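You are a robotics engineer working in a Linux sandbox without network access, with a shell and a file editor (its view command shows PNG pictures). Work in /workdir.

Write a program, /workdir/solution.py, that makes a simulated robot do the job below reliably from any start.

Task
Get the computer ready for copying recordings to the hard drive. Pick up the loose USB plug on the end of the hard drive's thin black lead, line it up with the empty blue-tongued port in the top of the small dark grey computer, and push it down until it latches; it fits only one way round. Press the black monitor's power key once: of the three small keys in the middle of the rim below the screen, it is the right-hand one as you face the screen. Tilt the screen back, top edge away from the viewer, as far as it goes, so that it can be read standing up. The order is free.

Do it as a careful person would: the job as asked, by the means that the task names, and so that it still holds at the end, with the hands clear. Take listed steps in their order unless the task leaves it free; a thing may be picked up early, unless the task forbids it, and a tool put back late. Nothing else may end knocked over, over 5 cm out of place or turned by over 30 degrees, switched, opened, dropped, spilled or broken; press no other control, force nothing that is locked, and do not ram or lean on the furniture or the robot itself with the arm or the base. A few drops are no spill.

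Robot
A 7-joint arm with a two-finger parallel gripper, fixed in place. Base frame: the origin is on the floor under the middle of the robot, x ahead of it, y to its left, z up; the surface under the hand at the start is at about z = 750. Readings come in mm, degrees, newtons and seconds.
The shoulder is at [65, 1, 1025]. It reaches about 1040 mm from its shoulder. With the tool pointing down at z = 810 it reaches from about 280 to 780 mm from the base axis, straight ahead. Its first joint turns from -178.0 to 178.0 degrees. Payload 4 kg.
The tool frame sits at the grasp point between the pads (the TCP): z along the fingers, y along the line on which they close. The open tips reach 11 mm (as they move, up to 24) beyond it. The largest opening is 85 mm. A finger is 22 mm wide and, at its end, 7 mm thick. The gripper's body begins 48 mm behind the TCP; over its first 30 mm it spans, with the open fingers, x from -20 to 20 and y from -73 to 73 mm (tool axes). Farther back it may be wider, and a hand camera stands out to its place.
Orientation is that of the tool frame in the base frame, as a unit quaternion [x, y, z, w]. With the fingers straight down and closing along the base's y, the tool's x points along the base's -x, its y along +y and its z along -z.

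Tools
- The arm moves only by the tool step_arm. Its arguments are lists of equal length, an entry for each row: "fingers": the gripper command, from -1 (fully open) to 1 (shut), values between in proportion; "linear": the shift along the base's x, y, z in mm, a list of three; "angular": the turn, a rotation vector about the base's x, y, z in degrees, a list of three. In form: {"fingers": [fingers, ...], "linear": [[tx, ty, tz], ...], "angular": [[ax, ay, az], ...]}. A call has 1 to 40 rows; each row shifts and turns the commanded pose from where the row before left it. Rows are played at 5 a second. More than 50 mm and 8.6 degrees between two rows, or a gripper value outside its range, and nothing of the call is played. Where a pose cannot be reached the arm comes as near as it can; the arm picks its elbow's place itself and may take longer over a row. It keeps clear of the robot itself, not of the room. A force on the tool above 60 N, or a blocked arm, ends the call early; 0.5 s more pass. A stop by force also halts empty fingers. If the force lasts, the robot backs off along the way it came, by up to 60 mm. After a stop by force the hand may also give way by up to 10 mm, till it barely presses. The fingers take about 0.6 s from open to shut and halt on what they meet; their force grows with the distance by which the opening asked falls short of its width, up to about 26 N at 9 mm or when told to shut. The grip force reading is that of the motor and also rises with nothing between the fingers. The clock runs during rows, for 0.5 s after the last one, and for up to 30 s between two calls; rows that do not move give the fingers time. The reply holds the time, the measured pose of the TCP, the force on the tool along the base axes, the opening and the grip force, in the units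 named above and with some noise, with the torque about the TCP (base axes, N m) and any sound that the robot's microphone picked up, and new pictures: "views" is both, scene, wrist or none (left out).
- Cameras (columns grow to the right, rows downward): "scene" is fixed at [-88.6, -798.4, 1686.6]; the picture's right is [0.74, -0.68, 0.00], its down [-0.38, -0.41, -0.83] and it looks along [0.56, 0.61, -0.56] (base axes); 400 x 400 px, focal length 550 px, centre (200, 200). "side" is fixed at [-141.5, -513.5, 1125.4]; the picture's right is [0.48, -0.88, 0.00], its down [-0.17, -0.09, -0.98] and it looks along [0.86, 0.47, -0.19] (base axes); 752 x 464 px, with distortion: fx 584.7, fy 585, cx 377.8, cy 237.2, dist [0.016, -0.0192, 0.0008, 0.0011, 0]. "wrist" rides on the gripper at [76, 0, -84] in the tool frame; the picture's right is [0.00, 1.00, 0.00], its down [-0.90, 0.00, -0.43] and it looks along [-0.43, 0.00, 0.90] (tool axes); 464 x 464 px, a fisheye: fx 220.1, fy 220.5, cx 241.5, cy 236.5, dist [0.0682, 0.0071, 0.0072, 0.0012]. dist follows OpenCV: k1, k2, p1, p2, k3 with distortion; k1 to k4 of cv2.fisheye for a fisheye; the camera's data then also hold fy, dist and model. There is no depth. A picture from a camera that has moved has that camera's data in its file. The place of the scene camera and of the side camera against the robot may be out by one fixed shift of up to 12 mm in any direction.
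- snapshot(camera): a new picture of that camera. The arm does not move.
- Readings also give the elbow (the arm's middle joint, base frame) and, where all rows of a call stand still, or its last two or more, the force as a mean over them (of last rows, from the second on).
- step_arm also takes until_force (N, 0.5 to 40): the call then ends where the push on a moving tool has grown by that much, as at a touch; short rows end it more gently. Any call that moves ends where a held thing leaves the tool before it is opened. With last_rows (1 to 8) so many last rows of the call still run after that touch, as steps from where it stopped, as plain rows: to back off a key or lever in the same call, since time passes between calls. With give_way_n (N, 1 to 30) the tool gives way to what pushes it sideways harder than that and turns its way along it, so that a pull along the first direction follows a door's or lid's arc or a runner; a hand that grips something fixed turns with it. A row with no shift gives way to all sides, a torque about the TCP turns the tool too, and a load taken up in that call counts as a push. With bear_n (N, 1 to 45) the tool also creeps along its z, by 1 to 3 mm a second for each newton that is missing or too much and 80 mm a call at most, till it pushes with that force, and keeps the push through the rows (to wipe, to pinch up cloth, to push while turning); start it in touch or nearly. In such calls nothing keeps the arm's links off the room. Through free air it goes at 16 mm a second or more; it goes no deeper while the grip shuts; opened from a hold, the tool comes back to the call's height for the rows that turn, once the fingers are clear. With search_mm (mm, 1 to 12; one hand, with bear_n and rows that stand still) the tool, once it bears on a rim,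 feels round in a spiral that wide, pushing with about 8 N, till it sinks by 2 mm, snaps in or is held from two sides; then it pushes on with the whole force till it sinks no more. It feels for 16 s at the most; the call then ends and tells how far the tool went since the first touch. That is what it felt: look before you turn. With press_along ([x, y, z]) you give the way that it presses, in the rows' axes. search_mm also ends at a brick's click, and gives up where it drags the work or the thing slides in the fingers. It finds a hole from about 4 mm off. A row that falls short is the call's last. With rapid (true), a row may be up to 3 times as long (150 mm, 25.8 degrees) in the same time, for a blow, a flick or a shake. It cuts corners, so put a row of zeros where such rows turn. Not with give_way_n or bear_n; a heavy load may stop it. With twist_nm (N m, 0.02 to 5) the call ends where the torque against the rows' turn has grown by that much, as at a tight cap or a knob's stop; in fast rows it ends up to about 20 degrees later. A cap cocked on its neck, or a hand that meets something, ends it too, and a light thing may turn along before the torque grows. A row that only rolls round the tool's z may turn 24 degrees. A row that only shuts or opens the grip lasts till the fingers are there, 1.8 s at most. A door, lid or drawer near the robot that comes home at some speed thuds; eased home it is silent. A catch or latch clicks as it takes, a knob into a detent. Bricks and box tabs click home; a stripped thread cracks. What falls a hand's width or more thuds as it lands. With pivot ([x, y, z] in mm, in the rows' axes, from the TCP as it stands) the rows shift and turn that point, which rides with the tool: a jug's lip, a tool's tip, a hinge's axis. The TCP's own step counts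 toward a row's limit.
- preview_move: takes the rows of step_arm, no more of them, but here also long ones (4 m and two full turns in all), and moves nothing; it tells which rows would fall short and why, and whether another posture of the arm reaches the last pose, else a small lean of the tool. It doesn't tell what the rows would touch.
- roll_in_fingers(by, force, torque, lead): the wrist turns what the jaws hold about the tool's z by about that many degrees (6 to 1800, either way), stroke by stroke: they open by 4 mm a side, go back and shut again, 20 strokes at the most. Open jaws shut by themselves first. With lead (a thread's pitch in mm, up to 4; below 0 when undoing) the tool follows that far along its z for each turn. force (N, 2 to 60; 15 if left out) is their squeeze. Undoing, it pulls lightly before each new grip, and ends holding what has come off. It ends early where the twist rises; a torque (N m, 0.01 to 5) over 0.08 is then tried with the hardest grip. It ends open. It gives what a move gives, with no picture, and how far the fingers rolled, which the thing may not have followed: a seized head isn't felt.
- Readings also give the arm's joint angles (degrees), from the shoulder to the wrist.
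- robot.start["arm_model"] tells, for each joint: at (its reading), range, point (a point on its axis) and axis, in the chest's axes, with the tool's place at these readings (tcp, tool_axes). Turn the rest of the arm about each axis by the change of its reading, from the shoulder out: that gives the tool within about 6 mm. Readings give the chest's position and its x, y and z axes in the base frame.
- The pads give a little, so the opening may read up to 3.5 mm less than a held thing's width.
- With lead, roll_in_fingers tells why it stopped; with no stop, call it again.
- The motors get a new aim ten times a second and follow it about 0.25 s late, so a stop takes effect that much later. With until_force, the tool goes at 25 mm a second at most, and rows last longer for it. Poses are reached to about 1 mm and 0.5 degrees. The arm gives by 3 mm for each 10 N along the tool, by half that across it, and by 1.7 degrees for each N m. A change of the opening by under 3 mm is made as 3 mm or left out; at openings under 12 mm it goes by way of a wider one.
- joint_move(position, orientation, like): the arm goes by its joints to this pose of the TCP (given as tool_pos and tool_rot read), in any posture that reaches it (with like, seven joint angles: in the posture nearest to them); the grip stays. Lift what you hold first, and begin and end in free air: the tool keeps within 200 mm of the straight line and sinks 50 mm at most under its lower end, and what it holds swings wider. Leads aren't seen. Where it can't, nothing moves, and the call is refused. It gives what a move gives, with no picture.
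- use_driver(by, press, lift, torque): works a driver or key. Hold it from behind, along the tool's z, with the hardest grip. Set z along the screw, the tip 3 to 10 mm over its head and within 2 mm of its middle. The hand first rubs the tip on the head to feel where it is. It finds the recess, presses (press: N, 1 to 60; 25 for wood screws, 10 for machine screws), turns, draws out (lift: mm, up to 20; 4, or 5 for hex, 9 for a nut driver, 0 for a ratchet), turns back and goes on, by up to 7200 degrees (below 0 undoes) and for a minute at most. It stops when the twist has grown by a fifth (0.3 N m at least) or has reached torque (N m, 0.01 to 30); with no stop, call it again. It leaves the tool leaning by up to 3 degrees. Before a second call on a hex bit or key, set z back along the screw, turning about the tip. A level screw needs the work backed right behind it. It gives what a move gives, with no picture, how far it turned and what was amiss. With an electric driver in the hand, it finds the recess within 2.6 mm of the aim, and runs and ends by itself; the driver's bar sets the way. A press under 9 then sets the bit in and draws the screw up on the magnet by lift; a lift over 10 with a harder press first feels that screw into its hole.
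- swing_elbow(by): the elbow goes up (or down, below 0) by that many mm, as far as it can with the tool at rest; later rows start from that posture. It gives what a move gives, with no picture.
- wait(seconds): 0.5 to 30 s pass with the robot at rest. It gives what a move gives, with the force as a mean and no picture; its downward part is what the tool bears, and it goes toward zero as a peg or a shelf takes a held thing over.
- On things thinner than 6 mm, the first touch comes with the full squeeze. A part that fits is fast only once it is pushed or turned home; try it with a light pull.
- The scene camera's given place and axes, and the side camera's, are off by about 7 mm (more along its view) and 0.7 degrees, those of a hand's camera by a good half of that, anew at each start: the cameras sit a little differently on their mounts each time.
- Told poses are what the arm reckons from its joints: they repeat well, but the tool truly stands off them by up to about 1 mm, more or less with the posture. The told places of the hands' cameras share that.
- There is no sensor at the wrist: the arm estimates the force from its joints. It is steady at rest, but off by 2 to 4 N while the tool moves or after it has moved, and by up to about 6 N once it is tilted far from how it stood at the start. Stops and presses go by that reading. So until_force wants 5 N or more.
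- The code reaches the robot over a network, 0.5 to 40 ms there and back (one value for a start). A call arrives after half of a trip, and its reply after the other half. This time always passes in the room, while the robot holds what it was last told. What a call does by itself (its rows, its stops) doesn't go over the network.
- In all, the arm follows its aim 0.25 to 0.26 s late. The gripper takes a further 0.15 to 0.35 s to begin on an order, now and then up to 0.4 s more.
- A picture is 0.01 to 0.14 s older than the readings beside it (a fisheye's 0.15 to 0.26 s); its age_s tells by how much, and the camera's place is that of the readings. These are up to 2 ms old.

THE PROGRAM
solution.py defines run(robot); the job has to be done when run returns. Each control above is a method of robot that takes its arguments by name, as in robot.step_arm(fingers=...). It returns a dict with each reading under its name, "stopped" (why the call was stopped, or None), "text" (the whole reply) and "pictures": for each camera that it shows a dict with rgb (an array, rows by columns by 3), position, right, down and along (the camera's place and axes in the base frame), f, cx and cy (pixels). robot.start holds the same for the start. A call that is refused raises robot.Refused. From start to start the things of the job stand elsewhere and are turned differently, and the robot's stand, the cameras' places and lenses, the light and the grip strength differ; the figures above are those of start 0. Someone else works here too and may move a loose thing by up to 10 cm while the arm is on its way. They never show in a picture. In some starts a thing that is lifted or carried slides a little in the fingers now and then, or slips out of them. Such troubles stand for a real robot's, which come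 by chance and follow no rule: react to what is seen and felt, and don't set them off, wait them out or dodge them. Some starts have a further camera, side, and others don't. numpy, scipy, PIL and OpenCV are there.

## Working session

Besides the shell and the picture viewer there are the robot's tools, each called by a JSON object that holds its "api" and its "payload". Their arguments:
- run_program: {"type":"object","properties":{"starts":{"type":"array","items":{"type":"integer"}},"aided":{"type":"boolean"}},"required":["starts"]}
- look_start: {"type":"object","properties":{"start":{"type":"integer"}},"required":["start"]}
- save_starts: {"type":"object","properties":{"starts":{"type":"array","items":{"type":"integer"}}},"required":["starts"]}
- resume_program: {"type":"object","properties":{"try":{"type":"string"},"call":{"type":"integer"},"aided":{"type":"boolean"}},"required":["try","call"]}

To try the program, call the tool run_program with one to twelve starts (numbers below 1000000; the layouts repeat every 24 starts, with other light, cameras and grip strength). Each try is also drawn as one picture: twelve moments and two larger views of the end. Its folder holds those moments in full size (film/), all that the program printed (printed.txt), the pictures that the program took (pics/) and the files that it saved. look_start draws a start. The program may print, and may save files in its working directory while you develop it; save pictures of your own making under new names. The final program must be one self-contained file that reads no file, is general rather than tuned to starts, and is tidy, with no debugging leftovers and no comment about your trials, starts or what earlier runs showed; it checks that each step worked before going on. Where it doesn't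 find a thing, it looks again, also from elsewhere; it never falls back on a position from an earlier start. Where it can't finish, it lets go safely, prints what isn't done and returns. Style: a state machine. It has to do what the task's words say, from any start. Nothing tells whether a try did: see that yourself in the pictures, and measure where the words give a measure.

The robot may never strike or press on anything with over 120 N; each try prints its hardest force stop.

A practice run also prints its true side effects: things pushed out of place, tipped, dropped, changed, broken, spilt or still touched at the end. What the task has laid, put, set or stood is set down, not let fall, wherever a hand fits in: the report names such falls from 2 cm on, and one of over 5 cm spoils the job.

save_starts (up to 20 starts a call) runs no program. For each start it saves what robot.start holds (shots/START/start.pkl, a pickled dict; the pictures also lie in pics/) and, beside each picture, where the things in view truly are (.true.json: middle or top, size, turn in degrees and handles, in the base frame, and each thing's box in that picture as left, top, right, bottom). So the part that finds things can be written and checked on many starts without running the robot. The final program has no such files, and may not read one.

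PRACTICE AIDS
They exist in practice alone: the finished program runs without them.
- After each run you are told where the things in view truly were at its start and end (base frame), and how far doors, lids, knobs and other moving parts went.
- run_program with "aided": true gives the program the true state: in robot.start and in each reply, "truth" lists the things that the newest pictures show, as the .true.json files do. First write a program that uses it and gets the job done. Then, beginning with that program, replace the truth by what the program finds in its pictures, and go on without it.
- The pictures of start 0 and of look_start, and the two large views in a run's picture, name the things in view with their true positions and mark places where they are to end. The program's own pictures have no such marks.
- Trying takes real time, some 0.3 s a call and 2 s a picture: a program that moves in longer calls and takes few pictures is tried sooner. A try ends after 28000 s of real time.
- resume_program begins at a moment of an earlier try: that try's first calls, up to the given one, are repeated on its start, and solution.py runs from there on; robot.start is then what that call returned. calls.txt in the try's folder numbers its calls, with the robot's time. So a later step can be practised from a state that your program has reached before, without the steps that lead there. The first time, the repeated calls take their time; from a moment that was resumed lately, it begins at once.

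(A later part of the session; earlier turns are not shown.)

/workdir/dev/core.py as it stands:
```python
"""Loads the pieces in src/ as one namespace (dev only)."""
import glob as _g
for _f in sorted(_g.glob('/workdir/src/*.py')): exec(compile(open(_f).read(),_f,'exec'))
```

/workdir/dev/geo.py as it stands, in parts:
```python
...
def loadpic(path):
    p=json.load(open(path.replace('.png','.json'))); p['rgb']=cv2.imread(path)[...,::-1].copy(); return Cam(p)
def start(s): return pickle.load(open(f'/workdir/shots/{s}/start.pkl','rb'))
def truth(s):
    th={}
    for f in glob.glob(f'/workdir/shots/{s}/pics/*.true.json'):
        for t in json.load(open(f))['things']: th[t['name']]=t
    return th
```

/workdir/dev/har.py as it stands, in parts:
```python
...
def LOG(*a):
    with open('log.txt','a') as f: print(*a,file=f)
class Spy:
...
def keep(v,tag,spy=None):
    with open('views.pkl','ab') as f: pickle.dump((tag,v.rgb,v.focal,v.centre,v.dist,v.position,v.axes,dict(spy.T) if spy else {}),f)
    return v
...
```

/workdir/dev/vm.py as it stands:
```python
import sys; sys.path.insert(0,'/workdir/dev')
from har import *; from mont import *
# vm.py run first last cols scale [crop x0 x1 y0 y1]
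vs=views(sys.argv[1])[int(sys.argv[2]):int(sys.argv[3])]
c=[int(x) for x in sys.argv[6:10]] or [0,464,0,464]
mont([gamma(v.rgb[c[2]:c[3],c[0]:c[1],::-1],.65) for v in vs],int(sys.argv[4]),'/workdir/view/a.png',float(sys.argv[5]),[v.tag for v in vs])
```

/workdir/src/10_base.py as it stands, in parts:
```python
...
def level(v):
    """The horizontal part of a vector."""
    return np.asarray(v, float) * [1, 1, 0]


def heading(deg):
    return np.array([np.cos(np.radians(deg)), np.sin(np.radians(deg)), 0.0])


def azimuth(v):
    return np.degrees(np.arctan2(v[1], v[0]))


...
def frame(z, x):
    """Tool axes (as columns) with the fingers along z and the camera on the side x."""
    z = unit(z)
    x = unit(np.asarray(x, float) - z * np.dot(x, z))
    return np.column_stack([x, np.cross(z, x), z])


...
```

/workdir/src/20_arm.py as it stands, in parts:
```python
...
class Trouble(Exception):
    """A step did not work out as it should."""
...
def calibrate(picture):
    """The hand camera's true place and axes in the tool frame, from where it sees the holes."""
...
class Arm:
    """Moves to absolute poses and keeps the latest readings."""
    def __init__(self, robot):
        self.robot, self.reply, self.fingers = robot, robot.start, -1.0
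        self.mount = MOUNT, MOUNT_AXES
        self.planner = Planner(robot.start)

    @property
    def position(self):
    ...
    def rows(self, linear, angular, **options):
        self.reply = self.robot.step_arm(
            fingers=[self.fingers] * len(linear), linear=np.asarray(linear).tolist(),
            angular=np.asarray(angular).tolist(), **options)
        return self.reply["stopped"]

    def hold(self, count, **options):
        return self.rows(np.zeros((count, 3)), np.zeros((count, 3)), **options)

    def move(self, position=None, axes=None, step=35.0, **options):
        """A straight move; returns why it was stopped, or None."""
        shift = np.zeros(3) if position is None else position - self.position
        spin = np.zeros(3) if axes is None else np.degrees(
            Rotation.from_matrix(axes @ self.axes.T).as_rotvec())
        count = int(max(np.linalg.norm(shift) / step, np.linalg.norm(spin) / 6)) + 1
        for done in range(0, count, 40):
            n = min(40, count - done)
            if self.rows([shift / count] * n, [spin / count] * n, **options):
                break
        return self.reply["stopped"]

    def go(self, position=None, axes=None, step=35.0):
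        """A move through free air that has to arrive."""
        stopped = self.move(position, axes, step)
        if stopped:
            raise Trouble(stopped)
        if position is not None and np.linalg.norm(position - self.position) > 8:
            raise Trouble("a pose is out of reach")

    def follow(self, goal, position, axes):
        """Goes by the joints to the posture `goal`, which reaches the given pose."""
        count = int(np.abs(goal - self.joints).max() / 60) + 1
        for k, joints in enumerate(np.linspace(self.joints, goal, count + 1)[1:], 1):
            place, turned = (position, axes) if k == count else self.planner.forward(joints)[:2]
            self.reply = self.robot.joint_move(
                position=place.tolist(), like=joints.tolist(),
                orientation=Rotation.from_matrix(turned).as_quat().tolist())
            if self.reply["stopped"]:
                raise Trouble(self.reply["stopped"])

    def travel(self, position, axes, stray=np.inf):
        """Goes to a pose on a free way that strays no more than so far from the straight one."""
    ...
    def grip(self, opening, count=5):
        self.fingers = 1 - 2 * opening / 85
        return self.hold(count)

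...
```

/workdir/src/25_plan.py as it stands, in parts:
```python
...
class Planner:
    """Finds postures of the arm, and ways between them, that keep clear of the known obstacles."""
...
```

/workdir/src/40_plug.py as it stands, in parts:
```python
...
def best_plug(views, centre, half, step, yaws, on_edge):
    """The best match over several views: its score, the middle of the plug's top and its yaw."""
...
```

{"api": "resume_program", "payload": {"try": "013_start3", "call": 30, "aided": true}}

```text
start 3: the program ran to its end; ended at 108 s after 30 calls; force stops 0; side effects: none; picture: runs/018_start3/film.png
truly, at the start (base frame, mm): hard drive plug middle [442.0, -159.0, 757.0], turned 33.0 degrees; small computer middle [881.0, 111.0, 815.0], turned -98.0 degrees; monitor power key middle [621.0, -348.0, 820.0], slid to -0.0 (shut 0.0, open 1.0); monitor screen middle [636.0, -334.0, 962.0], turned to 0.0 degrees (shut -15.0, open 4.0); hard drive lead middle [540.0, -27.0, 753.0]
truly, at the end (base frame, mm): hard drive plug middle [427.0, 127.0, 757.0], turned 173.0 degrees; small computer middle [881.0, 111.0, 815.0], turned -98.0 degrees; monitor power key middle [621.0, -348.0, 820.0], slid to -0.0 (shut 0.0, open 1.0); monitor screen middle [636.0, -334.0, 962.0], turned to 0.0 degrees (shut -15.0, open 4.0); spruce ukulele e string tuning peg middle [548.0, 339.0, 765.0], turned to 0.0 degrees (shut 0.0, open 360.0); hard drive lead middle [558.0, 51.0, 753.0]; spruce ukulele a string tuning peg middle [548.0, 373.0, 774.0], turned to 0.0 degrees (shut 0.0, open 360.0); spruce ukulele c string tuning peg middle [632.0, 339.0, 766.0], turned to -0.0 degrees (shut 0.0, open 360.0); spruce ukulele g string tuning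 peg middle [632.0, 373.0, 774.0], turned to -0.0 degrees (shut 0.0, open 360.0); capo lever middle [739.0, 265.0, 755.0], turned to 0.0 degrees (shut 0.0, open -24.0); external hard drive middle [690.0, -25.0, 758.0], turned -90.0 degrees; ukulele capo middle [732.0, 292.0, 755.0], turned -90.0 degrees
truly, parts that move: monitor power key slides from 0 (shut) to 1 (open) mm: -0 at the start, -0 to -0 on the way, -0 at the end; monitor screen turns from -15 (shut) to 4 (open) degrees: 0 at the start, 0 to 0 on the way, 0 at the end; spruce ukulele e string tuning peg turns from 0 (shut) to 360 (open) degrees: 0 at the start, 0 to 0 on the way, 0 at the end; spruce ukulele a string tuning peg turns from 0 (shut) to 360 (open) degrees: 0 at the start, 0 to 0 on the way, 0 at the end; capo lever turns from 0 (shut) to -24 (open) degrees: 0 at the start, 0 to 0 on the way, 0 at the end; pliers handle turns from 0 (shut) to 62 (open) degrees: -0 at the start, -0 to -0 on the way, -0 at the end; tuner display turns from -150 (shut) to 150 (open) degrees: -0 at the start, -0 to -0 on the way, -0 at the end; spruce ukulele c string tuning peg turns from 0 (shut) to 360 (open) degrees: -0 at the start, -0 to -0 on the way, -0 at the end
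```

```bash
cd /workdir && grep -A1 -E "PIC|FIND" runs/018_start3/log.txt | grep -v '^--' | cut -c1-70; python3 dev/vm.py 018_start3 0 12 4 1.5 160 320 140 320
```

```text
6 step_ 66.7 [418.9, 125.3, 788.8] F [0.4, -2.6, 7.6] o 0.0 28.1 q [-2
    TRUTH [412.0, 122.0, 758.0] [750.0, 765.0]
8 step_ 69.6 [417.9, 124.9, 789.1] F [2.8, -1.1, 7.2] o 0.0 28.1 q [-2
    TRUTH [412.0, 122.0, 757.0] [750.0, 765.0]
10 step_ 72.4 [417.2, 124.6, 789.2] F [3.6, 0.6, 8.1] o 0.0 28.7 q [-2
    TRUTH [412.0, 122.0, 758.0] [750.0, 765.0]
12 step_ 75.3 [412.9, 122.8, 790.6] F [1.7, -0.5, 9.1] o 0.0 27.5 q [-
    TRUTH [410.0, 121.0, 758.0] [750.0, 767.0]
14 step_ 78.1 [408.9, 120.6, 790.3] F [-0.5, -1.1, 9.1] o 0.0 27.8 q [
    TRUTH [407.0, 120.0, 758.0] [750.0, 767.0]
16 step_ 81.0 [405.7, 119.1, 789.4] F [-0.2, -1.8, 6.2] o 0.0 28.2 q [
    TRUTH [406.0, 119.0, 758.0] [750.0, 766.0]
18 step_ 83.8 [403.6, 118.4, 785.4] F [0.5, -0.6, 1.3] o 0.0 24.7 q [-
    TRUTH [409.0, 121.0, 756.0] [750.0, 762.0]
20 step_ 86.7 [402.4, 117.6, 781.5] F [0.8, 1.3, 7.8] o 0.0 28.2 q [-2
    TRUTH [409.0, 121.0, 754.0] [750.0, 758.0]
23 step_ 89.4 [401.3, 117.0, 783.9] F [2.3, -1.6, 1.3] o 0.0 28.1 q [-
    TRUTH [410.0, 121.0, 755.0] [750.0, 760.0]
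25 step_ 93.6 [401.1, 117.2, 795.9] F [1.1, -0.1, -1.4] o 0.0 28.3 q [
    TRUTH [427.0, 127.0, 757.0] [750.0, 765.0]
27 step_ 95.9 [378.8, 190.8, 834.8] F [-0.5, -1.3, -0.7] o 0.0 28.9 q 
    TRUTH [427.0, 127.0, 757.0] [750.0, 765.0]
    FIND 2.19 [425.3 127.7 765. ] 84 True
    FIND 1.34 [428.5 128.3 758. ] 84 False
29 wait 106.8 [378.8, 190.8, 834.9] F [-0.5, -1.2, -0.6] o 0.0 27.8 q 
30 step_ 107.9 [378.8, 190.8, 834.9] F [-0.5, -1.3, -0.7] o 0.0 27.5 q
    TRUTH [427.0, 127.0, 757.0] [750.0, 765.0]
```

View /workdir/view/a.png

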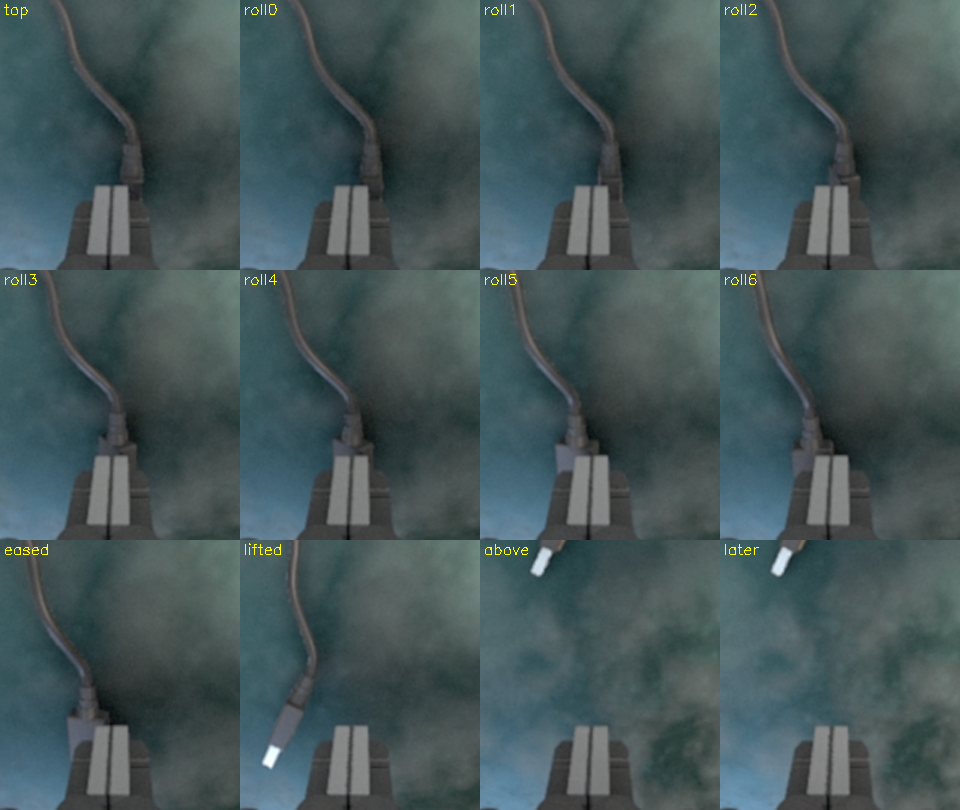

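```bash
cd /workdir && cat dev/geo.py | head -60 && cat > dev/t3.py <<'EOF'
import sys; sys.path.insert(0,'/workdir/dev')
from core import *; import geo
for s in range(24):
    T=geo.truth(s); cc=T['small computer']; c=np.array(cc['centre']); ex=heading(cc['yaw']); ey=heading(cc['yaw']+90); port=c+65*UP-27.2*ex-69.5*ey
    st=geo.start(s); P=Planner(st); sh=P.pivots[1]
    mon=T['monitor screen']
    d=port-sh
    print(s,cc['yaw'],port.round(),'r',round(np.hypot(*d[:2])),'az',round(azimuth(d)),'h rel',round((azimuth(-ex)-azimuth(d)+180)%360-180),'perp',round(d@ey),'along',round(d@-ex),'plug',T.get('hard drive plug',{}).get('centre'),'mon',mon['centre'])
EOF
python3 dev/t3.py
```

```text
import numpy as np, cv2, json, pickle, glob
from scipy.spatial.transform import Rotation as Rot
class Cam:
    def __init__(s,p):
        s.p=p; s.pos=np.array(p['position'],float)
        R=np.array([p['right'],p['down'],p['along']],float).T
        u,_,vt=np.linalg.svd(R); s.R=u@vt
        s.fx=p['f']; s.fy=p.get('fy',p['f']); s.cx=p['cx']; s.cy=p['cy']
        s.dist=np.array(p.get('dist',[0,0,0,0,0]),float); s.model=p.get('model','pin'); s.rgb=p.get('rgb')
    def proj(s,P):
        Q=(np.asarray(P,float)-s.pos)@s.R
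        x,y,z=Q[...,0],Q[...,1],Q[...,2]
        if s.model=='fisheye':
            r=np.hypot(x,y)+1e-12; th=np.arctan2(r,z); k=s.dist; t2=th*th
            d=th*(1+t2*(k[0]+t2*(k[1]+t2*(k[2]+t2*k[3]))))
            a,b=x/r*d,y/r*d
        else:
            a,b=x/z,y/z; k=s.dist; r2=a*a+b*b
            m=1+r2*(k[0]+r2*(k[1]+r2*k[4]))
            a,b=a*m+2*k[2]*a*b+k[3]*(r2+2*a*a), b*m+k[2]*(r2+2*b*b)+2*k[3]*a*b
        return np.stack([s.cx+s.fx*a,s.cy+s.fy*b],-1)
    def ray(s,uv):
        uv=np.asarray(uv,float); a=(uv[...,0]-s.cx)/s.fx; b=(uv[...,1]-s.cy)/s.fy; k=s.dist
        if s.model=='fisheye':
            d=np.hypot(a,b)+1e-12; th=d.copy()
            for _ in range(12):
                t2=th*th; th=th-(th*(1+t2*(k[0]+t2*(k[1]+t2*(k[2]+t2*k[3]))))-d)/(1+t2*(3*k[0]+t2*(5*k[1]+t2*(7*k[2]+9*t2*k[3]))))
            v=np.stack([a/d*np.sin(th),b/d*np.sin(th),np.cos(th)],-1)
        else:
            x,y=a,b
            for _ in range(8):
                r2=x*x+y*y; m=1+r2*(k[0]+r2*(k[1]+r2*k[4]))
                x,y=(a-2*k[2]*x*y-k[3]*(r2+2*x*x))/m,(b-k[2]*(r2+2*y*y)-2*k[3]*x*y)/m
            v=np.stack([x,y,np.ones_like(x)],-1); v/=np.linalg.norm(v,axis=-1,keepdims=True)
        return v@s.R.T
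    def hit(s,uv,p0,n):
        r=s.ray(uv); n=np.asarray(n,float); t=((np.asarray(p0,float)-s.pos)@n)/(r@n)
        return s.pos+r*t[...,None]
    def ortho(s,o,ex,ey,w,h,res,interp=cv2.INTER_CUBIC):
        u=(np.arange(int(w/res))+0.5)*res-w/2; v=(np.arange(int(h/res))+0.5)*res-h/2
        P=np.asarray(o,float)+u[None,:,None]*np.asarray(ex,float)+v[:,None,None]*np.asarray(ey,float)
        m=s.proj(P).astype(np.float32)
        return cv2.remap(s.rgb,m[...,0],m[...,1],interp)
def loadpic(path):
    p=json.load(open(path.replace('.png','.json'))); p['rgb']=cv2.imread(path)[...,::-1].copy(); return Cam(p)
def start(s): return pickle.load(open(f'/workdir/shots/{s}/start.pkl','rb'))
def truth(s):
    th={}
    for f in glob.glob(f'/workdir/shots/{s}/pics/*.true.json'):
        for t in json.load(open(f))['things']: th[t['name']]=t
    return th
0 172.0 [915. 240. 880.] r 882 az 16 h rel -24 perp -354 along 808 plug [442.0, -159.0, 757.0] mon [636.0, -334.0, 962.0]
1 -179.0 [921. 194. 880.] r 888 az 13 h rel -12 perp -180 along 869 plug [442.0, -159.0, 757.0] mon [636.0, -334.0, 962.0]
2 -98.0 [822. 169. 880.] r 784 az 13 h rel 69 perp 733 along 278 plug [442.0, -159.0, 757.0] mon [636.0, -334.0, 962.0]
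3 -98.0 [816. 148. 880.] r 765 az 11 h rel 71 perp 724 along 248 plug [442.0, -159.0, 757.0] mon [636.0, -334.0, 962.0]
4 166.0 [939. 203. 880.] r 903 az 13 h rel -27 perp -414 along 802 plug [442.0, -159.0, 757.0] mon [636.0, -334.0, 962.0]
5 178.0 [881. 129. 880.] r 832 az 9 h rel -11 perp -163 along 816 plug [442.0, -209.0, 757.0] mon [636.0, -384.0, 962.0]
6 -174.0 [921. 114. 880.] r 872 az 8 h rel -2 perp -28 along 871 plug [442.0, -209.0, 757.0] mon [636.0, -384.0, 962.0]
7 180.0 [877. 116. 880.] r 831 az 8 h rel -8 perp -117 along 822 plug [442.0, -159.0, 757.0] mon [636.0, -334.0, 962.0]
8 -175.0 [914. 171. 880.] r 865 az 11 h rel -6 perp -94 along 860 plug [442.0, -159.0, 757.0] mon [636.0, -334.0, 962.0]
9 -82.0 [813. 143. 880.] r 768 az 11 h rel 87 perp 767 along 42 plug [442.0, -159.0, 757.0] mon [636.0, -334.0, 962.0]
10 179.0 [961. 158. 880.] r 916 az 10 h rel -11 perp -179 along 899 plug [442.0, -159.0, 757.0] mon [636.0, -334.0, 962.0]
11 -176.0 [910. 204. 880.] r 876 az 14 h rel -10 perp -150 along 863 plug [442.0, -159.0, 757.0] mon [636.0, -334.0, 962.0]
12 -123.0 [ 627. -418.  880.] r 709 az -36 h rel 93 perp 708 along -40 plug [236.0, -460.0, 757.0] mon [249.0, -721.0, 962.0]
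13 -173.0 [942. 203. 880.] r 904 az 13 h rel -6 perp -100 along 899 plug [442.0, -159.0, 757.0] mon [636.0, -334.0, 962.0]
14 -177.0 [917. 131. 880.] r 867 az 9 h rel -6 perp -91 along 862 plug [442.0, -209.0, 757.0] mon [636.0, -384.0, 962.0]
15 -100.0 [828. 114. 880.] r 773 az 9 h rel 71 perp 732 along 249 plug [442.0, -159.0, 757.0] mon [636.0, -334.0, 962.0]
16 -103.0 [834. 120. 880.] r 784 az 9 h rel 68 perp 726 along 297 plug [442.0, -159.0, 757.0] mon [636.0, -334.0, 962.0]
17 -74.0 [824. 101. 880.] r 770 az 8 h rel 98 perp 762 along -108 plug [442.0, -159.0, 757.0] mon [636.0, -334.0, 962.0]
18 -92.0 [741. 363. 880.] r 773 az 28 h rel 60 perp 667 along 391 plug [442.0, 41.0, 757.0] mon [636.0, -134.0, 962.0]
19 172.0 [954. 196. 880.] r 910 az 12 h rel -20 perp -316 along 853 plug [442.0, -159.0, 757.0] mon [636.0, -334.0, 962.0]
20 -165.0 [924. 234. 880.] r 900 az 15 h rel 0 perp -6 along 900 plug [442.0, -159.0, 757.0] mon [636.0, -334.0, 962.0]
21 -95.0 [838. 191. 880.] r 803 az 14 h rel 71 perp 759 along 264 plug [442.0, -209.0, 757.0] mon [636.0, -384.0, 962.0]
22 -88.0 [705. 146. 880.] r 664 az 13 h rel 79 perp 652 along 128 plug [442.0, -159.0, 757.0] mon [636.0, -334.0, 962.0]
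23 -141.0 [ 665. -497.  880.] r 787 az -39 h rel 78 perp 770 along 162 plug [200.0, -495.0, 757.0] mon [214.0, -757.0, 962.0]
```

```bash
cd /workdir && python3 - <<'EOF'
s=open('src/20_arm.py').read()
s=s.replace('''        self.planner = Planner(robot.start)
''','''        self.planner = Planner(robot.start)
        self.aim = self.position, self.axes
''')
s=s.replace('''            angular=np.asarray(angular).tolist(), **options)
        return self.reply["stopped"]
''','''            angular=np.asarray(angular).tolist(), **options)
        position, axes = self.aim
        for spin in Rotation.from_rotvec(np.radians(angular)).as_matrix():
            axes = spin @ axes
        self.aim = position + np.sum(linear, 0), axes
        if self.reply["stopped"] or "bear_n" in options or np.linalg.norm(self.aim[0] - self.position) > 8:
            self.aim = self.position, self.axes
        return self.reply["stopped"]
''')
s=s.replace('''position - self.position
        spin = np.zeros(3) if axes is None else np.degrees(
            Rotation.from_matrix(axes @ self.axes.T).as_rotvec())''','''position - self.aim[0]
        spin = np.zeros(3) if axes is None else np.degrees(
            Rotation.from_matrix(axes @ self.aim[1].T).as_rotvec())''')
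s=s.replace('''            if self.reply["stopped"]:
                raise Trouble(self.reply["stopped"])

    def travel''','''            self.aim = self.position, self.axes
            if self.reply["stopped"]:
                raise Trouble(self.reply["stopped"])

    def travel''')
open('src/20_arm.py','w').write(s)
EOF
cat > solution.py <<'EOF'
import sys; sys.path.insert(0,'/workdir/dev')
from har import *
from core import *
def run(robot):
    robot=Spy(robot); a=Arm(robot); T=robot.T
    import geo,glob
    a.mount=calibrate(geo.loadpic(sorted(glob.glob('/workdir/runs/013_start3/pics/*wrist.png'))[1]).p)
    def tr(): LOG('    TRUTH',T['hard drive plug']['centre'],T['hard drive plug']['foot_top_z'],'err',(a.position-a.aim[0]).round(1))
    def look(tag): v=keep(a.look(),tag,robot); tr(); return v
    def find(vs,c):
        s,m,y=best_plug(vs,c,40,1.0,np.arange(0,360,10),True); s,m,y=best_plug(vs,m,3,.5,y+np.arange(-10,11,2),True); LOG('    FIND',round(s,2),m.round(1),y)
        return level(m),y
    m=np.array([411.8,122.6,0]); y=116
    a.go(a.position+20*UP,frame(-UP,-heading(y)))
    for rho,g in ((28,16.3),(28,16.3),(28,17.5),(20,16.3)):
        LOG('ATTEMPT',rho,g)
        t=heading(y); a.grip(g,1); a.go(m+835*UP+76*t,frame(-UP,-t)); m,y=find([look('above')],m)
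        t=heading(y); L=heading(y+90); R=frame(-np.cos(np.radians(rho))*UP+np.sin(np.radians(rho))*L,-t)
        P0=m-4*t+4*L+750*UP; low=750.3-(R@[0,-g/2-7,24.4])[2]
        def P(th,pre):
            p=P0+17*(np.cos(np.radians(118-th))*L+np.sin(np.radians(118-th))*UP)-R@[0,g/2+3,24.4]-pre*UP
            p[2]=max(p[2],low); return p
        a.go(P(0,-20),R); a.go(P(0,-3),R,6); look('hover')
        def path(pts): a.rows(np.diff([a.aim[0]]+pts,axis=0),np.zeros((len(pts),3)))
        path([P(0,0),P(0,1),P(0,2)]); look('top')
        path([P(th,2) for th in range(5,41,5)]); look('40')
        path([P(th,2*(80-th)/40) for th in range(45,81,5)]); look('80')
        path([P(80,0)+k*L for k in range(1,9)]); look('swept')
        a.grip(0); look('shut'); LOG('RESULT',rho,g,a.opening)
        a.grip(30); a.go(a.position+25*UP,None,5)
EOF
```

```text
(no output)
```

{"api": "resume_program", "payload": {"try": "013_start3", "call": 30, "aided": true}}

```text
start 3: the program ran to its end; ended at 164 s after 73 calls; force stops 0; side effects: none; picture: runs/019_start3/film.png
truly, at the start (base frame, mm): hard drive plug middle [442.0, -159.0, 757.0], turned 33.0 degrees; small computer middle [881.0, 111.0, 815.0], turned -98.0 degrees; monitor power key middle [621.0, -348.0, 820.0], slid to -0.0 (shut 0.0, open 1.0); monitor screen middle [636.0, -334.0, 962.0], turned to 0.0 degrees (shut -15.0, open 4.0); hard drive lead middle [540.0, -27.0, 753.0]
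truly, at the end (base frame, mm): hard drive plug middle [321.0, 82.0, 757.0], turned -105.0 degrees; small computer middle [881.0, 111.0, 815.0], turned -98.0 degrees; monitor power key middle [621.0, -348.0, 820.0], slid to -0.0 (shut 0.0, open 1.0); monitor screen middle [636.0, -334.0, 962.0], turned to 0.0 degrees (shut -15.0, open 4.0); hard drive lead middle [505.0, 43.0, 753.0]; side cutting pliers middle [352.0, -279.0, 757.0], turned -90.0 degrees; external hard drive middle [690.0, -25.0, 758.0], turned -90.0 degrees; pliers handle middle [433.0, -278.0, 758.0], turned to -0.0 degrees (shut 0.0, open 62.0); tuner display middle [516.0, -295.0, 800.0], turned to -0.0 degrees (shut -150.0, open 150.0); mahogany ukulele c string tuning peg middle [460.0, -318.0, 768.0], turned to -0.0 degrees (shut 0.0, open 360.0); clip tuner middle [513.0, -304.0, 774.0], turned -26.0 degrees; capo lever middle [739.0, 265.0, 755.0], turned to 0.0 degrees (shut 0.0, open -24.0); long white string offcut middle [314.0, -342.0, 754.0]
truly, parts that move: monitor power key slides from 0 (shut) to 1 (open) mm: -0 at the start, -0 to -0 on the way, -0 at the end; monitor screen turns from -15 (shut) to 4 (open) degrees: 0 at the start, 0 to 0 on the way, 0 at the end; spruce ukulele e string tuning peg turns from 0 (shut) to 360 (open) degrees: 0 at the start, 0 to 0 on the way, 0 at the end; spruce ukulele a string tuning peg turns from 0 (shut) to 360 (open) degrees: 0 at the start, 0 to 0 on the way, 0 at the end; capo lever turns from 0 (shut) to -24 (open) degrees: 0 at the start, 0 to 0 on the way, 0 at the end; spruce ukulele c string tuning peg turns from 0 (shut) to 360 (open) degrees: -0 at the start, -0 to -0 on the way, -0 at the end; spruce ukulele g string tuning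 peg turns from 0 (shut) to 360 (open) degrees: -0 at the start, -0 to -0 on the way, -0 at the end; pliers handle turns from 0 (shut) to 62 (open) degrees: -0 at the start, -0 to -0 on the way, -0 at the end
```

```bash
cd /workdir && grep -E "PIC|FIND|TRUTH|RES|ATT" runs/019_start3/log.txt | cut -c1-70; python3 dev/vm.py 019_start3 0 28 7 1.3 170 320 130 290
```

```text
ATTEMPT 28 16.3
4 step_ 62.7 [378.6, 191.1, 834.4] F [-0.8, -0.5, 0.2] o 15.9 0.1 q [5
    TRUTH [412.0, 122.0, 757.0] [750.0, 765.0] err [ 0.1  0.2 -0.6]
    FIND 2.25 [411.8 122.7 765. ] 116
7 step_ 66.6 [436.9, 130.1, 784.6] F [-0.5, -0.5, 1.3] o 15.9 0.1 q [3
    TRUTH [412.0, 122.0, 757.0] [750.0, 765.0] err [ 0.7 -0.1  0.3]
9 step_ 68.9 [437.2, 130.3, 780.5] F [-0.9, -0.7, 4.0] o 15.9 0.9 q [3
    TRUTH [412.0, 122.0, 757.0] [750.0, 765.0] err [1.  0.1 1.2]
11 step_ 72.1 [425.3, 125.2, 782.4] F [1.1, -0.2, 4.1] o 16.5 1.3 q [3
    TRUTH [407.0, 120.0, 758.0] [750.0, 767.0] err [-0.6  0.1  1.5]
13 step_ 75.4 [417.8, 120.9, 779.1] F [-0.2, -0.7, 0.3] o 15.9 0.0 q [
    TRUTH [402.0, 117.0, 756.0] [750.0, 763.0] err [0.8 0.1 0.1]
15 step_ 78.7 [410.3, 118.0, 778.8] F [-0.1, 0.7, 1.1] o 15.9 0.3 q [2
    TRUTH [398.0, 116.0, 756.0] [750.0, 763.0] err [ 0.5  0.7 -0.2]
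17 step_ 81.5 [410.3, 118.0, 778.8] F [0.8, 0.1, 0.2] o 15.1 35.1 q [2
    TRUTH [399.0, 116.0, 757.0] [750.0, 763.0] err [ 0.5  0.7 -0.2]
RESULT 28 16.3 15.1
ATTEMPT 28 16.3
22 step_ 88.9 [379.0, 191.7, 834.5] F [0.7, -0.4, -0.4] o 15.9 0.0 q [
    TRUTH [403.0, 118.0, 757.0] [750.0, 765.0] err [ 0.6  0.7 -0.5]
    FIND 2.2 [403.3 118.8 765. ] 106
25 step_ 92.9 [428.9, 122.3, 784.3] F [0.4, -1.2, 0.9] o 15.9 0.1 q [0
    TRUTH [403.0, 118.0, 757.0] [750.0, 765.0] err [ 0.2  0.4 -0. ]
27 step_ 95.2 [428.9, 122.2, 780.7] F [-0.5, -0.6, 4.8] o 15.9 0.6 q [
    TRUTH [403.0, 118.0, 757.0] [750.0, 765.0] err [0.2 0.3 1.4]
29 step_ 98.4 [418.3, 119.6, 782.1] F [1.5, 0.7, 4.2] o 16.5 1.9 q [0,
    TRUTH [398.0, 116.0, 758.0] [750.0, 767.0] err [0.7 0.9 1.2]
31 step_ 101.7 [408.7, 116.7, 779.0] F [1.8, -0.1, 1.7] o 15.9 0.1 q [
    TRUTH [392.0, 114.0, 757.0] [750.0, 763.0] err [0.6 0.7 0. ]
33 step_ 105.0 [400.7, 114.2, 779.0] F [1.0, 0.0, 0.4] o 15.9 0.0 q [-
    TRUTH [385.0, 112.0, 757.0] [749.0, 764.0] err [0.3 0.4 0. ]
35 step_ 108.0 [400.6, 114.5, 778.8] F [-0.1, -0.2, 0.2] o 0.0 28.3 q 
    TRUTH [381.0, 110.0, 757.0] [750.0, 765.0] err [ 0.2  0.7 -0.2]
RESULT 28 16.3 0.0
ATTEMPT 28 17.5
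40 step_ 115.4 [382.3, 192.4, 834.1] F [0.7, -0.5, 1.0] o 18.1 0.0 q [
    TRUTH [373.0, 108.0, 757.0] [750.0, 765.0] err [-0.   0.6 -0.9]
    FIND 1.94 [373.8 109.1 765. ] 108
43 step_ 119.4 [400.2, 113.9, 783.5] F [0.8, -0.7, 2.2] o 18.1 0.0 q [
    TRUTH [373.0, 108.0, 757.0] [750.0, 765.0] err [ 0.6  0.6 -0.5]
45 step_ 121.7 [400.4, 113.7, 779.6] F [-0.2, -1.4, 4.0] o 18.1 0.6 q 
    TRUTH [373.0, 108.0, 757.0] [750.0, 765.0] err [0.8 0.4 0.4]
47 step_ 124.9 [387.9, 109.9, 781.0] F [0.6, -0.8, 3.4] o 18.4 1.5 q [
    TRUTH [367.0, 106.0, 758.0] [750.0, 766.0] err [-0.7  0.2  0.3]
49 step_ 128.2 [380.1, 107.1, 778.6] F [2.0, 0.4, 0.3] o 18.1 0.1 q [-
    TRUTH [363.0, 104.0, 757.0] [750.0, 763.0] err [ 0.9  0.4 -0.6]
51 step_ 131.5 [371.4, 105.0, 778.7] F [1.4, -0.2, -0.9] o 18.1 0.5 q 
    TRUTH [352.0, 99.0, 758.0] [749.0, 767.0] err [-0.2  0.8 -0.5]
53 step_ 134.3 [371.3, 105.0, 778.7] F [0.3, -0.9, 0.7] o 0.0 27.9 q [
    TRUTH [351.0, 99.0, 757.0] [750.0, 765.0] err [-0.3  0.8 -0.5]
RESULT 28 17.5 0.0
ATTEMPT 20 16.3
58 step_ 141.8 [350.9, 181.8, 833.8] F [0.3, -1.3, -0.8] o 15.9 0.1 q 
    TRUTH [344.0, 96.0, 757.0] [750.0, 765.0] err [ 0.6  0.4 -1.2]
    FIND 1.82 [344.3  97.2 765. ] 120
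61 step_ 145.6 [366.0, 105.7, 786.2] F [-0.7, -1.1, 1.4] o 15.9 0.1 q 
    TRUTH [344.0, 96.0, 757.0] [750.0, 765.0] err [-0.   0.5 -0.9]
63 step_ 147.8 [366.2, 105.6, 783.3] F [-0.7, -1.4, 5.9] o 15.9 0.6 q 
    TRUTH [344.0, 96.0, 757.0] [750.0, 765.0] err [0.2 0.4 1.2]
65 step_ 151.1 [355.0, 99.5, 784.6] F [1.0, -0.1, 6.1] o 16.5 1.7 q [-
    TRUTH [338.0, 93.0, 758.0] [750.0, 766.0] err [-1.   0.1  0.9]
67 step_ 154.3 [347.9, 95.4, 778.9] F [0.8, -0.1, 0.3] o 15.9 0.0 q [-
    TRUTH [334.0, 91.0, 755.0] [750.0, 760.0] err [ 0.4  0.9 -0.7]
69 step_ 157.6 [340.0, 91.6, 779.1] F [0.1, -0.4, -1.0] o 15.9 0.0 q [
    TRUTH [328.0, 86.0, 755.0] [750.0, 761.0] err [-0.6  1.1 -0.5]
71 step_ 160.7 [340.8, 92.1, 780.1] F [0.1, 0.7, 2.2] o 0.0 24.3 q [-2
    TRUTH [326.0, 86.0, 756.0] [749.0, 762.0] err [0.2 1.6 0.5]
RESULT 20 16.3 0.0
```

View /workdir/view/a.png

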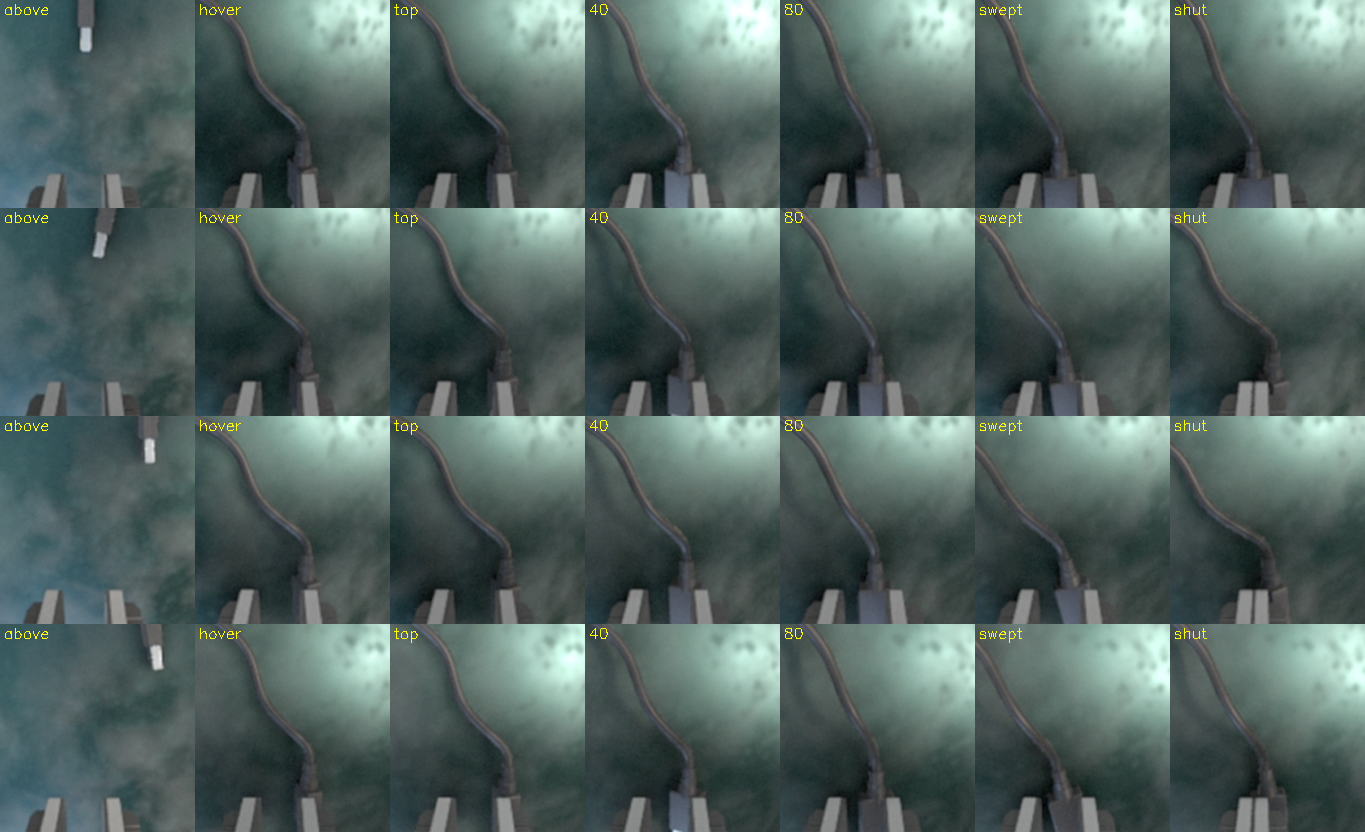

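```bash
cd /workdir && python3 - <<'EOF'
s=open('solution.py').read()
i=s.index("    for rho,g in")
s=s[:i]+'''    for rho,g,e in ((30,16.3,0),(30,16.3,2),(30,16.3,-2),(30,16.3,0),(25,16.3,1),(25,16.3,-1)):
        LOG('ATTEMPT',rho,g,e)
        t=heading(y); a.grip(g,1); a.go(m+835*UP+76*t,frame(-UP,-t)); m,y=find([look('above')],m)
        t=heading(y); L=heading(y+90); R=frame(-np.cos(np.radians(rho))*UP+np.sin(np.radians(rho))*L,-t)
        P0=m-4*t+(4+e)*L+750*UP; low=750.2-(R@[0,-g/2-7,24.4])[2]
        def P(th,pre):
            p=P0+(15.5-pre)*(np.cos(np.radians(105-th))*L+np.sin(np.radians(105-th))*UP)-R@[0,g/2,24.4]
            p[2]=max(p[2],low); return p
        a.go(P(0,0)+20*UP,R); a.go(P(0,0)+3*UP,R,6); look('hover')
        def path(pts): a.rows(np.diff([a.aim[0]]+pts,axis=0),np.zeros((len(pts),3)))
        path([P(0,0),P(0,1),P(0,2)]); look('top')
        path([P(th,2) for th in range(5,31,5)]); look('30')
        path([P(th,2) for th in range(35,90-rho+1,5)]); look('end')
        a.grip(0); look('shut'); LOG('RESULT',rho,g,e,a.opening)
        a.grip(30); a.go(a.position+25*UP,None,5)
'''
open('solution.py','w').write(s)
EOF
```

```text
(no output)
```

{"api": "resume_program", "payload": {"try": "013_start3", "call": 30, "aided": true}}

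```text
start 3: the program ran to its end; ended at 197 s after 97 calls; force stops 0; side effects: none; picture: runs/020_start3/film.png
truly, at the start (base frame, mm): hard drive plug middle [442.0, -159.0, 757.0], turned 33.0 degrees; small computer middle [881.0, 111.0, 815.0], turned -98.0 degrees; monitor power key middle [621.0, -348.0, 820.0], slid to -0.0 (shut 0.0, open 1.0); monitor screen middle [636.0, -334.0, 962.0], turned to 0.0 degrees (shut -15.0, open 4.0); hard drive lead middle [540.0, -27.0, 753.0]
truly, at the end (base frame, mm): hard drive plug middle [385.0, 112.0, 757.0], turned -179.0 degrees; small computer middle [881.0, 111.0, 815.0], turned -98.0 degrees; monitor power key middle [621.0, -348.0, 820.0], slid to -0.0 (shut 0.0, open 1.0); monitor screen middle [636.0, -334.0, 962.0], turned to 0.0 degrees (shut -15.0, open 4.0); hard drive lead middle [532.0, 47.0, 753.0]; external hard drive middle [690.0, -25.0, 758.0], turned -90.0 degrees; capo lever middle [739.0, 265.0, 755.0], turned to 0.0 degrees (shut 0.0, open -24.0); side cutting pliers middle [352.0, -279.0, 757.0], turned -90.0 degrees; pliers handle middle [433.0, -278.0, 758.0], turned to -0.0 degrees (shut 0.0, open 62.0); ukulele capo middle [732.0, 292.0, 755.0], turned -90.0 degrees; tuner display middle [516.0, -295.0, 800.0], turned to -0.0 degrees (shut -150.0, open 150.0); clip tuner middle [513.0, -304.0, 774.0], turned -26.0 degrees; mahogany ukulele c string tuning peg middle [460.0, -318.0, 768.0], turned to -0.0 degrees (shut 0.0, open 360.0); monitor video lead middle [776.0, -114.0, 786.0]
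truly, parts that move: monitor power key slides from 0 (shut) to 1 (open) mm: -0 at the start, -0 to -0 on the way, -0 at the end; monitor screen turns from -15 (shut) to 4 (open) degrees: 0 at the start, 0 to 0 on the way, 0 at the end; spruce ukulele e string tuning peg turns from 0 (shut) to 360 (open) degrees: 0 at the start, 0 to 0 on the way, 0 at the end; spruce ukulele a string tuning peg turns from 0 (shut) to 360 (open) degrees: 0 at the start, 0 to 0 on the way, 0 at the end; capo lever turns from 0 (shut) to -24 (open) degrees: 0 at the start, 0 to 0 on the way, 0 at the end; spruce ukulele c string tuning peg turns from 0 (shut) to 360 (open) degrees: -0 at the start, -0 to -0 on the way, -0 at the end; spruce ukulele g string tuning peg turns from 0 (shut) to 360 (open) degrees: -0 at the start, -0 to -0 on the way, -0 at the end; pliers handle turns from 0 (shut) to 62 (open) degrees: -0 at the start, -0 to -0 on the way, -0 at the end
```

```bash
cd /workdir && grep -E "PIC|FIND|TRUTH|RES|ATT" runs/020_start3/log.txt | cut -c1-72 | awk '/step_/{printf "%s %s %s %s %s %s ",$8,$9,$10,$11,$12,$13; next}{print}'; python3 dev/vm.py 020_start3 0 36 6 1.2 180 310 160 290
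```

```text
ATTEMPT 30 16.3 0
[-0.9, 0.2, 0.7] o 16.7 0.0     TRUTH [412.0, 122.0, 757.0] [750.0, 765.0] err [ 0.4 -0.3 -0.2]
    FIND 2.26 [411.3 122.5 765. ] 116
[0.3, -1.5, 1.2] o 16.7 0.1     TRUTH [412.0, 122.0, 757.0] [750.0, 765.0] err [ 0.2 -0.3 -0.2]
[0.3, -0.9, 4.1] o 17.3 0.3     TRUTH [412.0, 122.0, 757.0] [750.0, 765.0] err [ 0.7 -0.1  0.6]
[0.7, 0.3, 2.0] o 17.3 0.8     TRUTH [409.0, 120.0, 758.0] [750.0, 767.0] err [ 0.6 -0.1  0.5]
[2.5, -0.6, 0.3] o 16.7 0.0     TRUTH [407.0, 120.0, 757.0] [750.0, 765.0] err [ 0.5  0.5 -0.2]
[-0.5, -0.7, 3.5] o 8.1 34.9     TRUTH [405.0, 120.0, 758.0] [750.0, 767.0] err [ 0.4 -0.1  1.1]
RESULT 30 16.3 0 8.1
ATTEMPT 30 16.3 2
[0.2, -0.7, -0.3] o 16.7 0.0     TRUTH [403.0, 118.0, 757.0] [750.0, 765.0] err [-0.3  0.4 -0.6]
    FIND 2.23 [403.  118.9 765. ] 112
[0.7, -0.4, 1.0] o 16.7 0.0     TRUTH [403.0, 118.0, 757.0] [750.0, 765.0] err [ 0.1  0.2 -0.6]
[0.8, 0.0, 4.8] o 16.7 1.2     TRUTH [403.0, 118.0, 757.0] [750.0, 765.0] err [0.7 0.4 0.7]
[1.2, 0.0, 3.1] o 17.3 0.8     TRUTH [399.0, 116.0, 758.0] [750.0, 767.0] err [ 0.5  0.2 -0.5]
[1.7, -1.0, 1.0] o 16.7 0.0     TRUTH [398.0, 116.0, 757.0] [750.0, 765.0] err [ 0.7  0.3 -1.3]
[0.7, -0.1, 1.3] o 8.4 35.3     TRUTH [397.0, 116.0, 759.0] [750.0, 767.0] err [ 0.7  0.4 -0.8]
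RESULT 30 16.3 2 8.4
ATTEMPT 30 16.3 -2
[-0.1, -0.9, -0.2] o 16.5 0.0     TRUTH [395.0, 115.0, 757.0] [750.0, 765.0] err [-0.3  0.4 -1.2]
    FIND 2.1 [394.7 115.4 765. ] 108
[-0.5, -0.3, 0.2] o 16.5 0.1     TRUTH [395.0, 115.0, 757.0] [750.0, 765.0] err [-0.3  0.  -1.4]
[0.1, -0.1, 5.7] o 16.7 0.8     TRUTH [395.0, 115.0, 757.0] [750.0, 765.0] err [0.2 0.1 0.7]
[1.4, 0.5, 7.3] o 16.7 1.9     TRUTH [391.0, 113.0, 758.0] [750.0, 767.0] err [-0.3 -0.3  1. ]
[-0.2, -0.6, 3.4] o 16.7 1.2     TRUTH [388.0, 112.0, 757.0] [750.0, 765.0] err [-1.2 -0.7 -0.6]
[0.5, 0.1, 4.1] o 15.1 34.8     TRUTH [390.0, 113.0, 757.0] [750.0, 765.0] err [-0.9 -0.3 -0.3]
RESULT 30 16.3 -2 15.1
ATTEMPT 30 16.3 0
[-1.6, -1.8, -0.9] o 15.9 0.1     TRUTH [396.0, 115.0, 757.0] [750.0, 765.0] err [-0.3 -0.1 -2.1]
    FIND 2.14 [395.6 116.  765. ] 102
[0.2, -0.4, 2.2] o 15.9 0.1     TRUTH [396.0, 115.0, 757.0] [750.0, 765.0] err [-0.7  0.1 -1.6]
[0.3, 0.2, 7.6] o 16.5 1.2     TRUTH [396.0, 115.0, 757.0] [750.0, 765.0] err [-0.3  0.3  0.7]
[-0.9, -0.8, 4.8] o 16.5 1.9     TRUTH [392.0, 114.0, 758.0] [750.0, 767.0] err [-0.9  0.3  0. ]
[2.3, -0.3, 2.9] o 15.9 0.5     TRUTH [389.0, 114.0, 758.0] [750.0, 765.0] err [-0.   0.6 -1.1]
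[2.2, -0.8, 3.3] o 15.1 34.7     TRUTH [390.0, 114.0, 758.0] [750.0, 766.0] err [-0.2  0.4 -0.8]
RESULT 30 16.3 0 15.1
ATTEMPT 25 16.3 1
[0.3, -1.2, -1.1] o 15.9 0.1     TRUTH [394.0, 115.0, 757.0] [750.0, 765.0] err [-0.8  0.7 -2.2]
    FIND 2.19 [393.2 115.6 765. ] 98
[-0.3, -1.0, 0.7] o 15.9 0.0     TRUTH [394.0, 115.0, 757.0] [750.0, 765.0] err [-0.5  0.8 -2.5]
[-0.2, -0.8, 7.9] o 16.5 1.1     TRUTH [393.0, 114.0, 757.0] [750.0, 765.0] err [0.2 0.9 0.4]
[-0.6, 0.5, 3.6] o 16.5 1.4     TRUTH [389.0, 114.0, 758.0] [750.0, 767.0] err [-1.8  0.2 -1.2]
[3.8, 0.1, 4.4] o 16.5 1.1     TRUTH [388.0, 113.0, 758.0] [750.0, 766.0] err [ 1.3  0.5 -1.1]
[2.6, 0.0, 5.7] o 16.5 29.7     TRUTH [387.0, 113.0, 758.0] [750.0, 766.0] err [ 0.4  0.2 -1.3]
RESULT 25 16.3 1 16.5
ATTEMPT 25 16.3 -1
[0.9, -0.6, 0.5] o 15.9 0.0     TRUTH [389.0, 113.0, 757.0] [750.0, 765.0] err [-1.4  0.7 -2.2]
    FIND 2.15 [388.2 114.8 765. ] 98
[0.8, 0.0, 2.1] o 15.9 0.0     TRUTH [389.0, 113.0, 757.0] [750.0, 765.0] err [-1.1  0.2 -2.8]
[1.1, -0.8, 7.5] o 16.5 0.9     TRUTH [389.0, 113.0, 757.0] [750.0, 765.0] err [-0.4  0.3  0.7]
[-0.4, -1.1, 6.3] o 16.7 2.8     TRUTH [384.0, 112.0, 758.0] [750.0, 767.0] err [-1.7  0.2 -0.3]
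[2.8, -0.9, 5.3] o 16.5 0.6     TRUTH [385.0, 112.0, 758.0] [750.0, 766.0] err [ 0.8  0.6 -1. ]
[2.0, -0.3, 5.0] o 16.5 28.9     TRUTH [384.0, 112.0, 758.0] [750.0, 766.0] err [ 0.2  0.8 -1. ]
RESULT 25 16.3 -1 16.5
```

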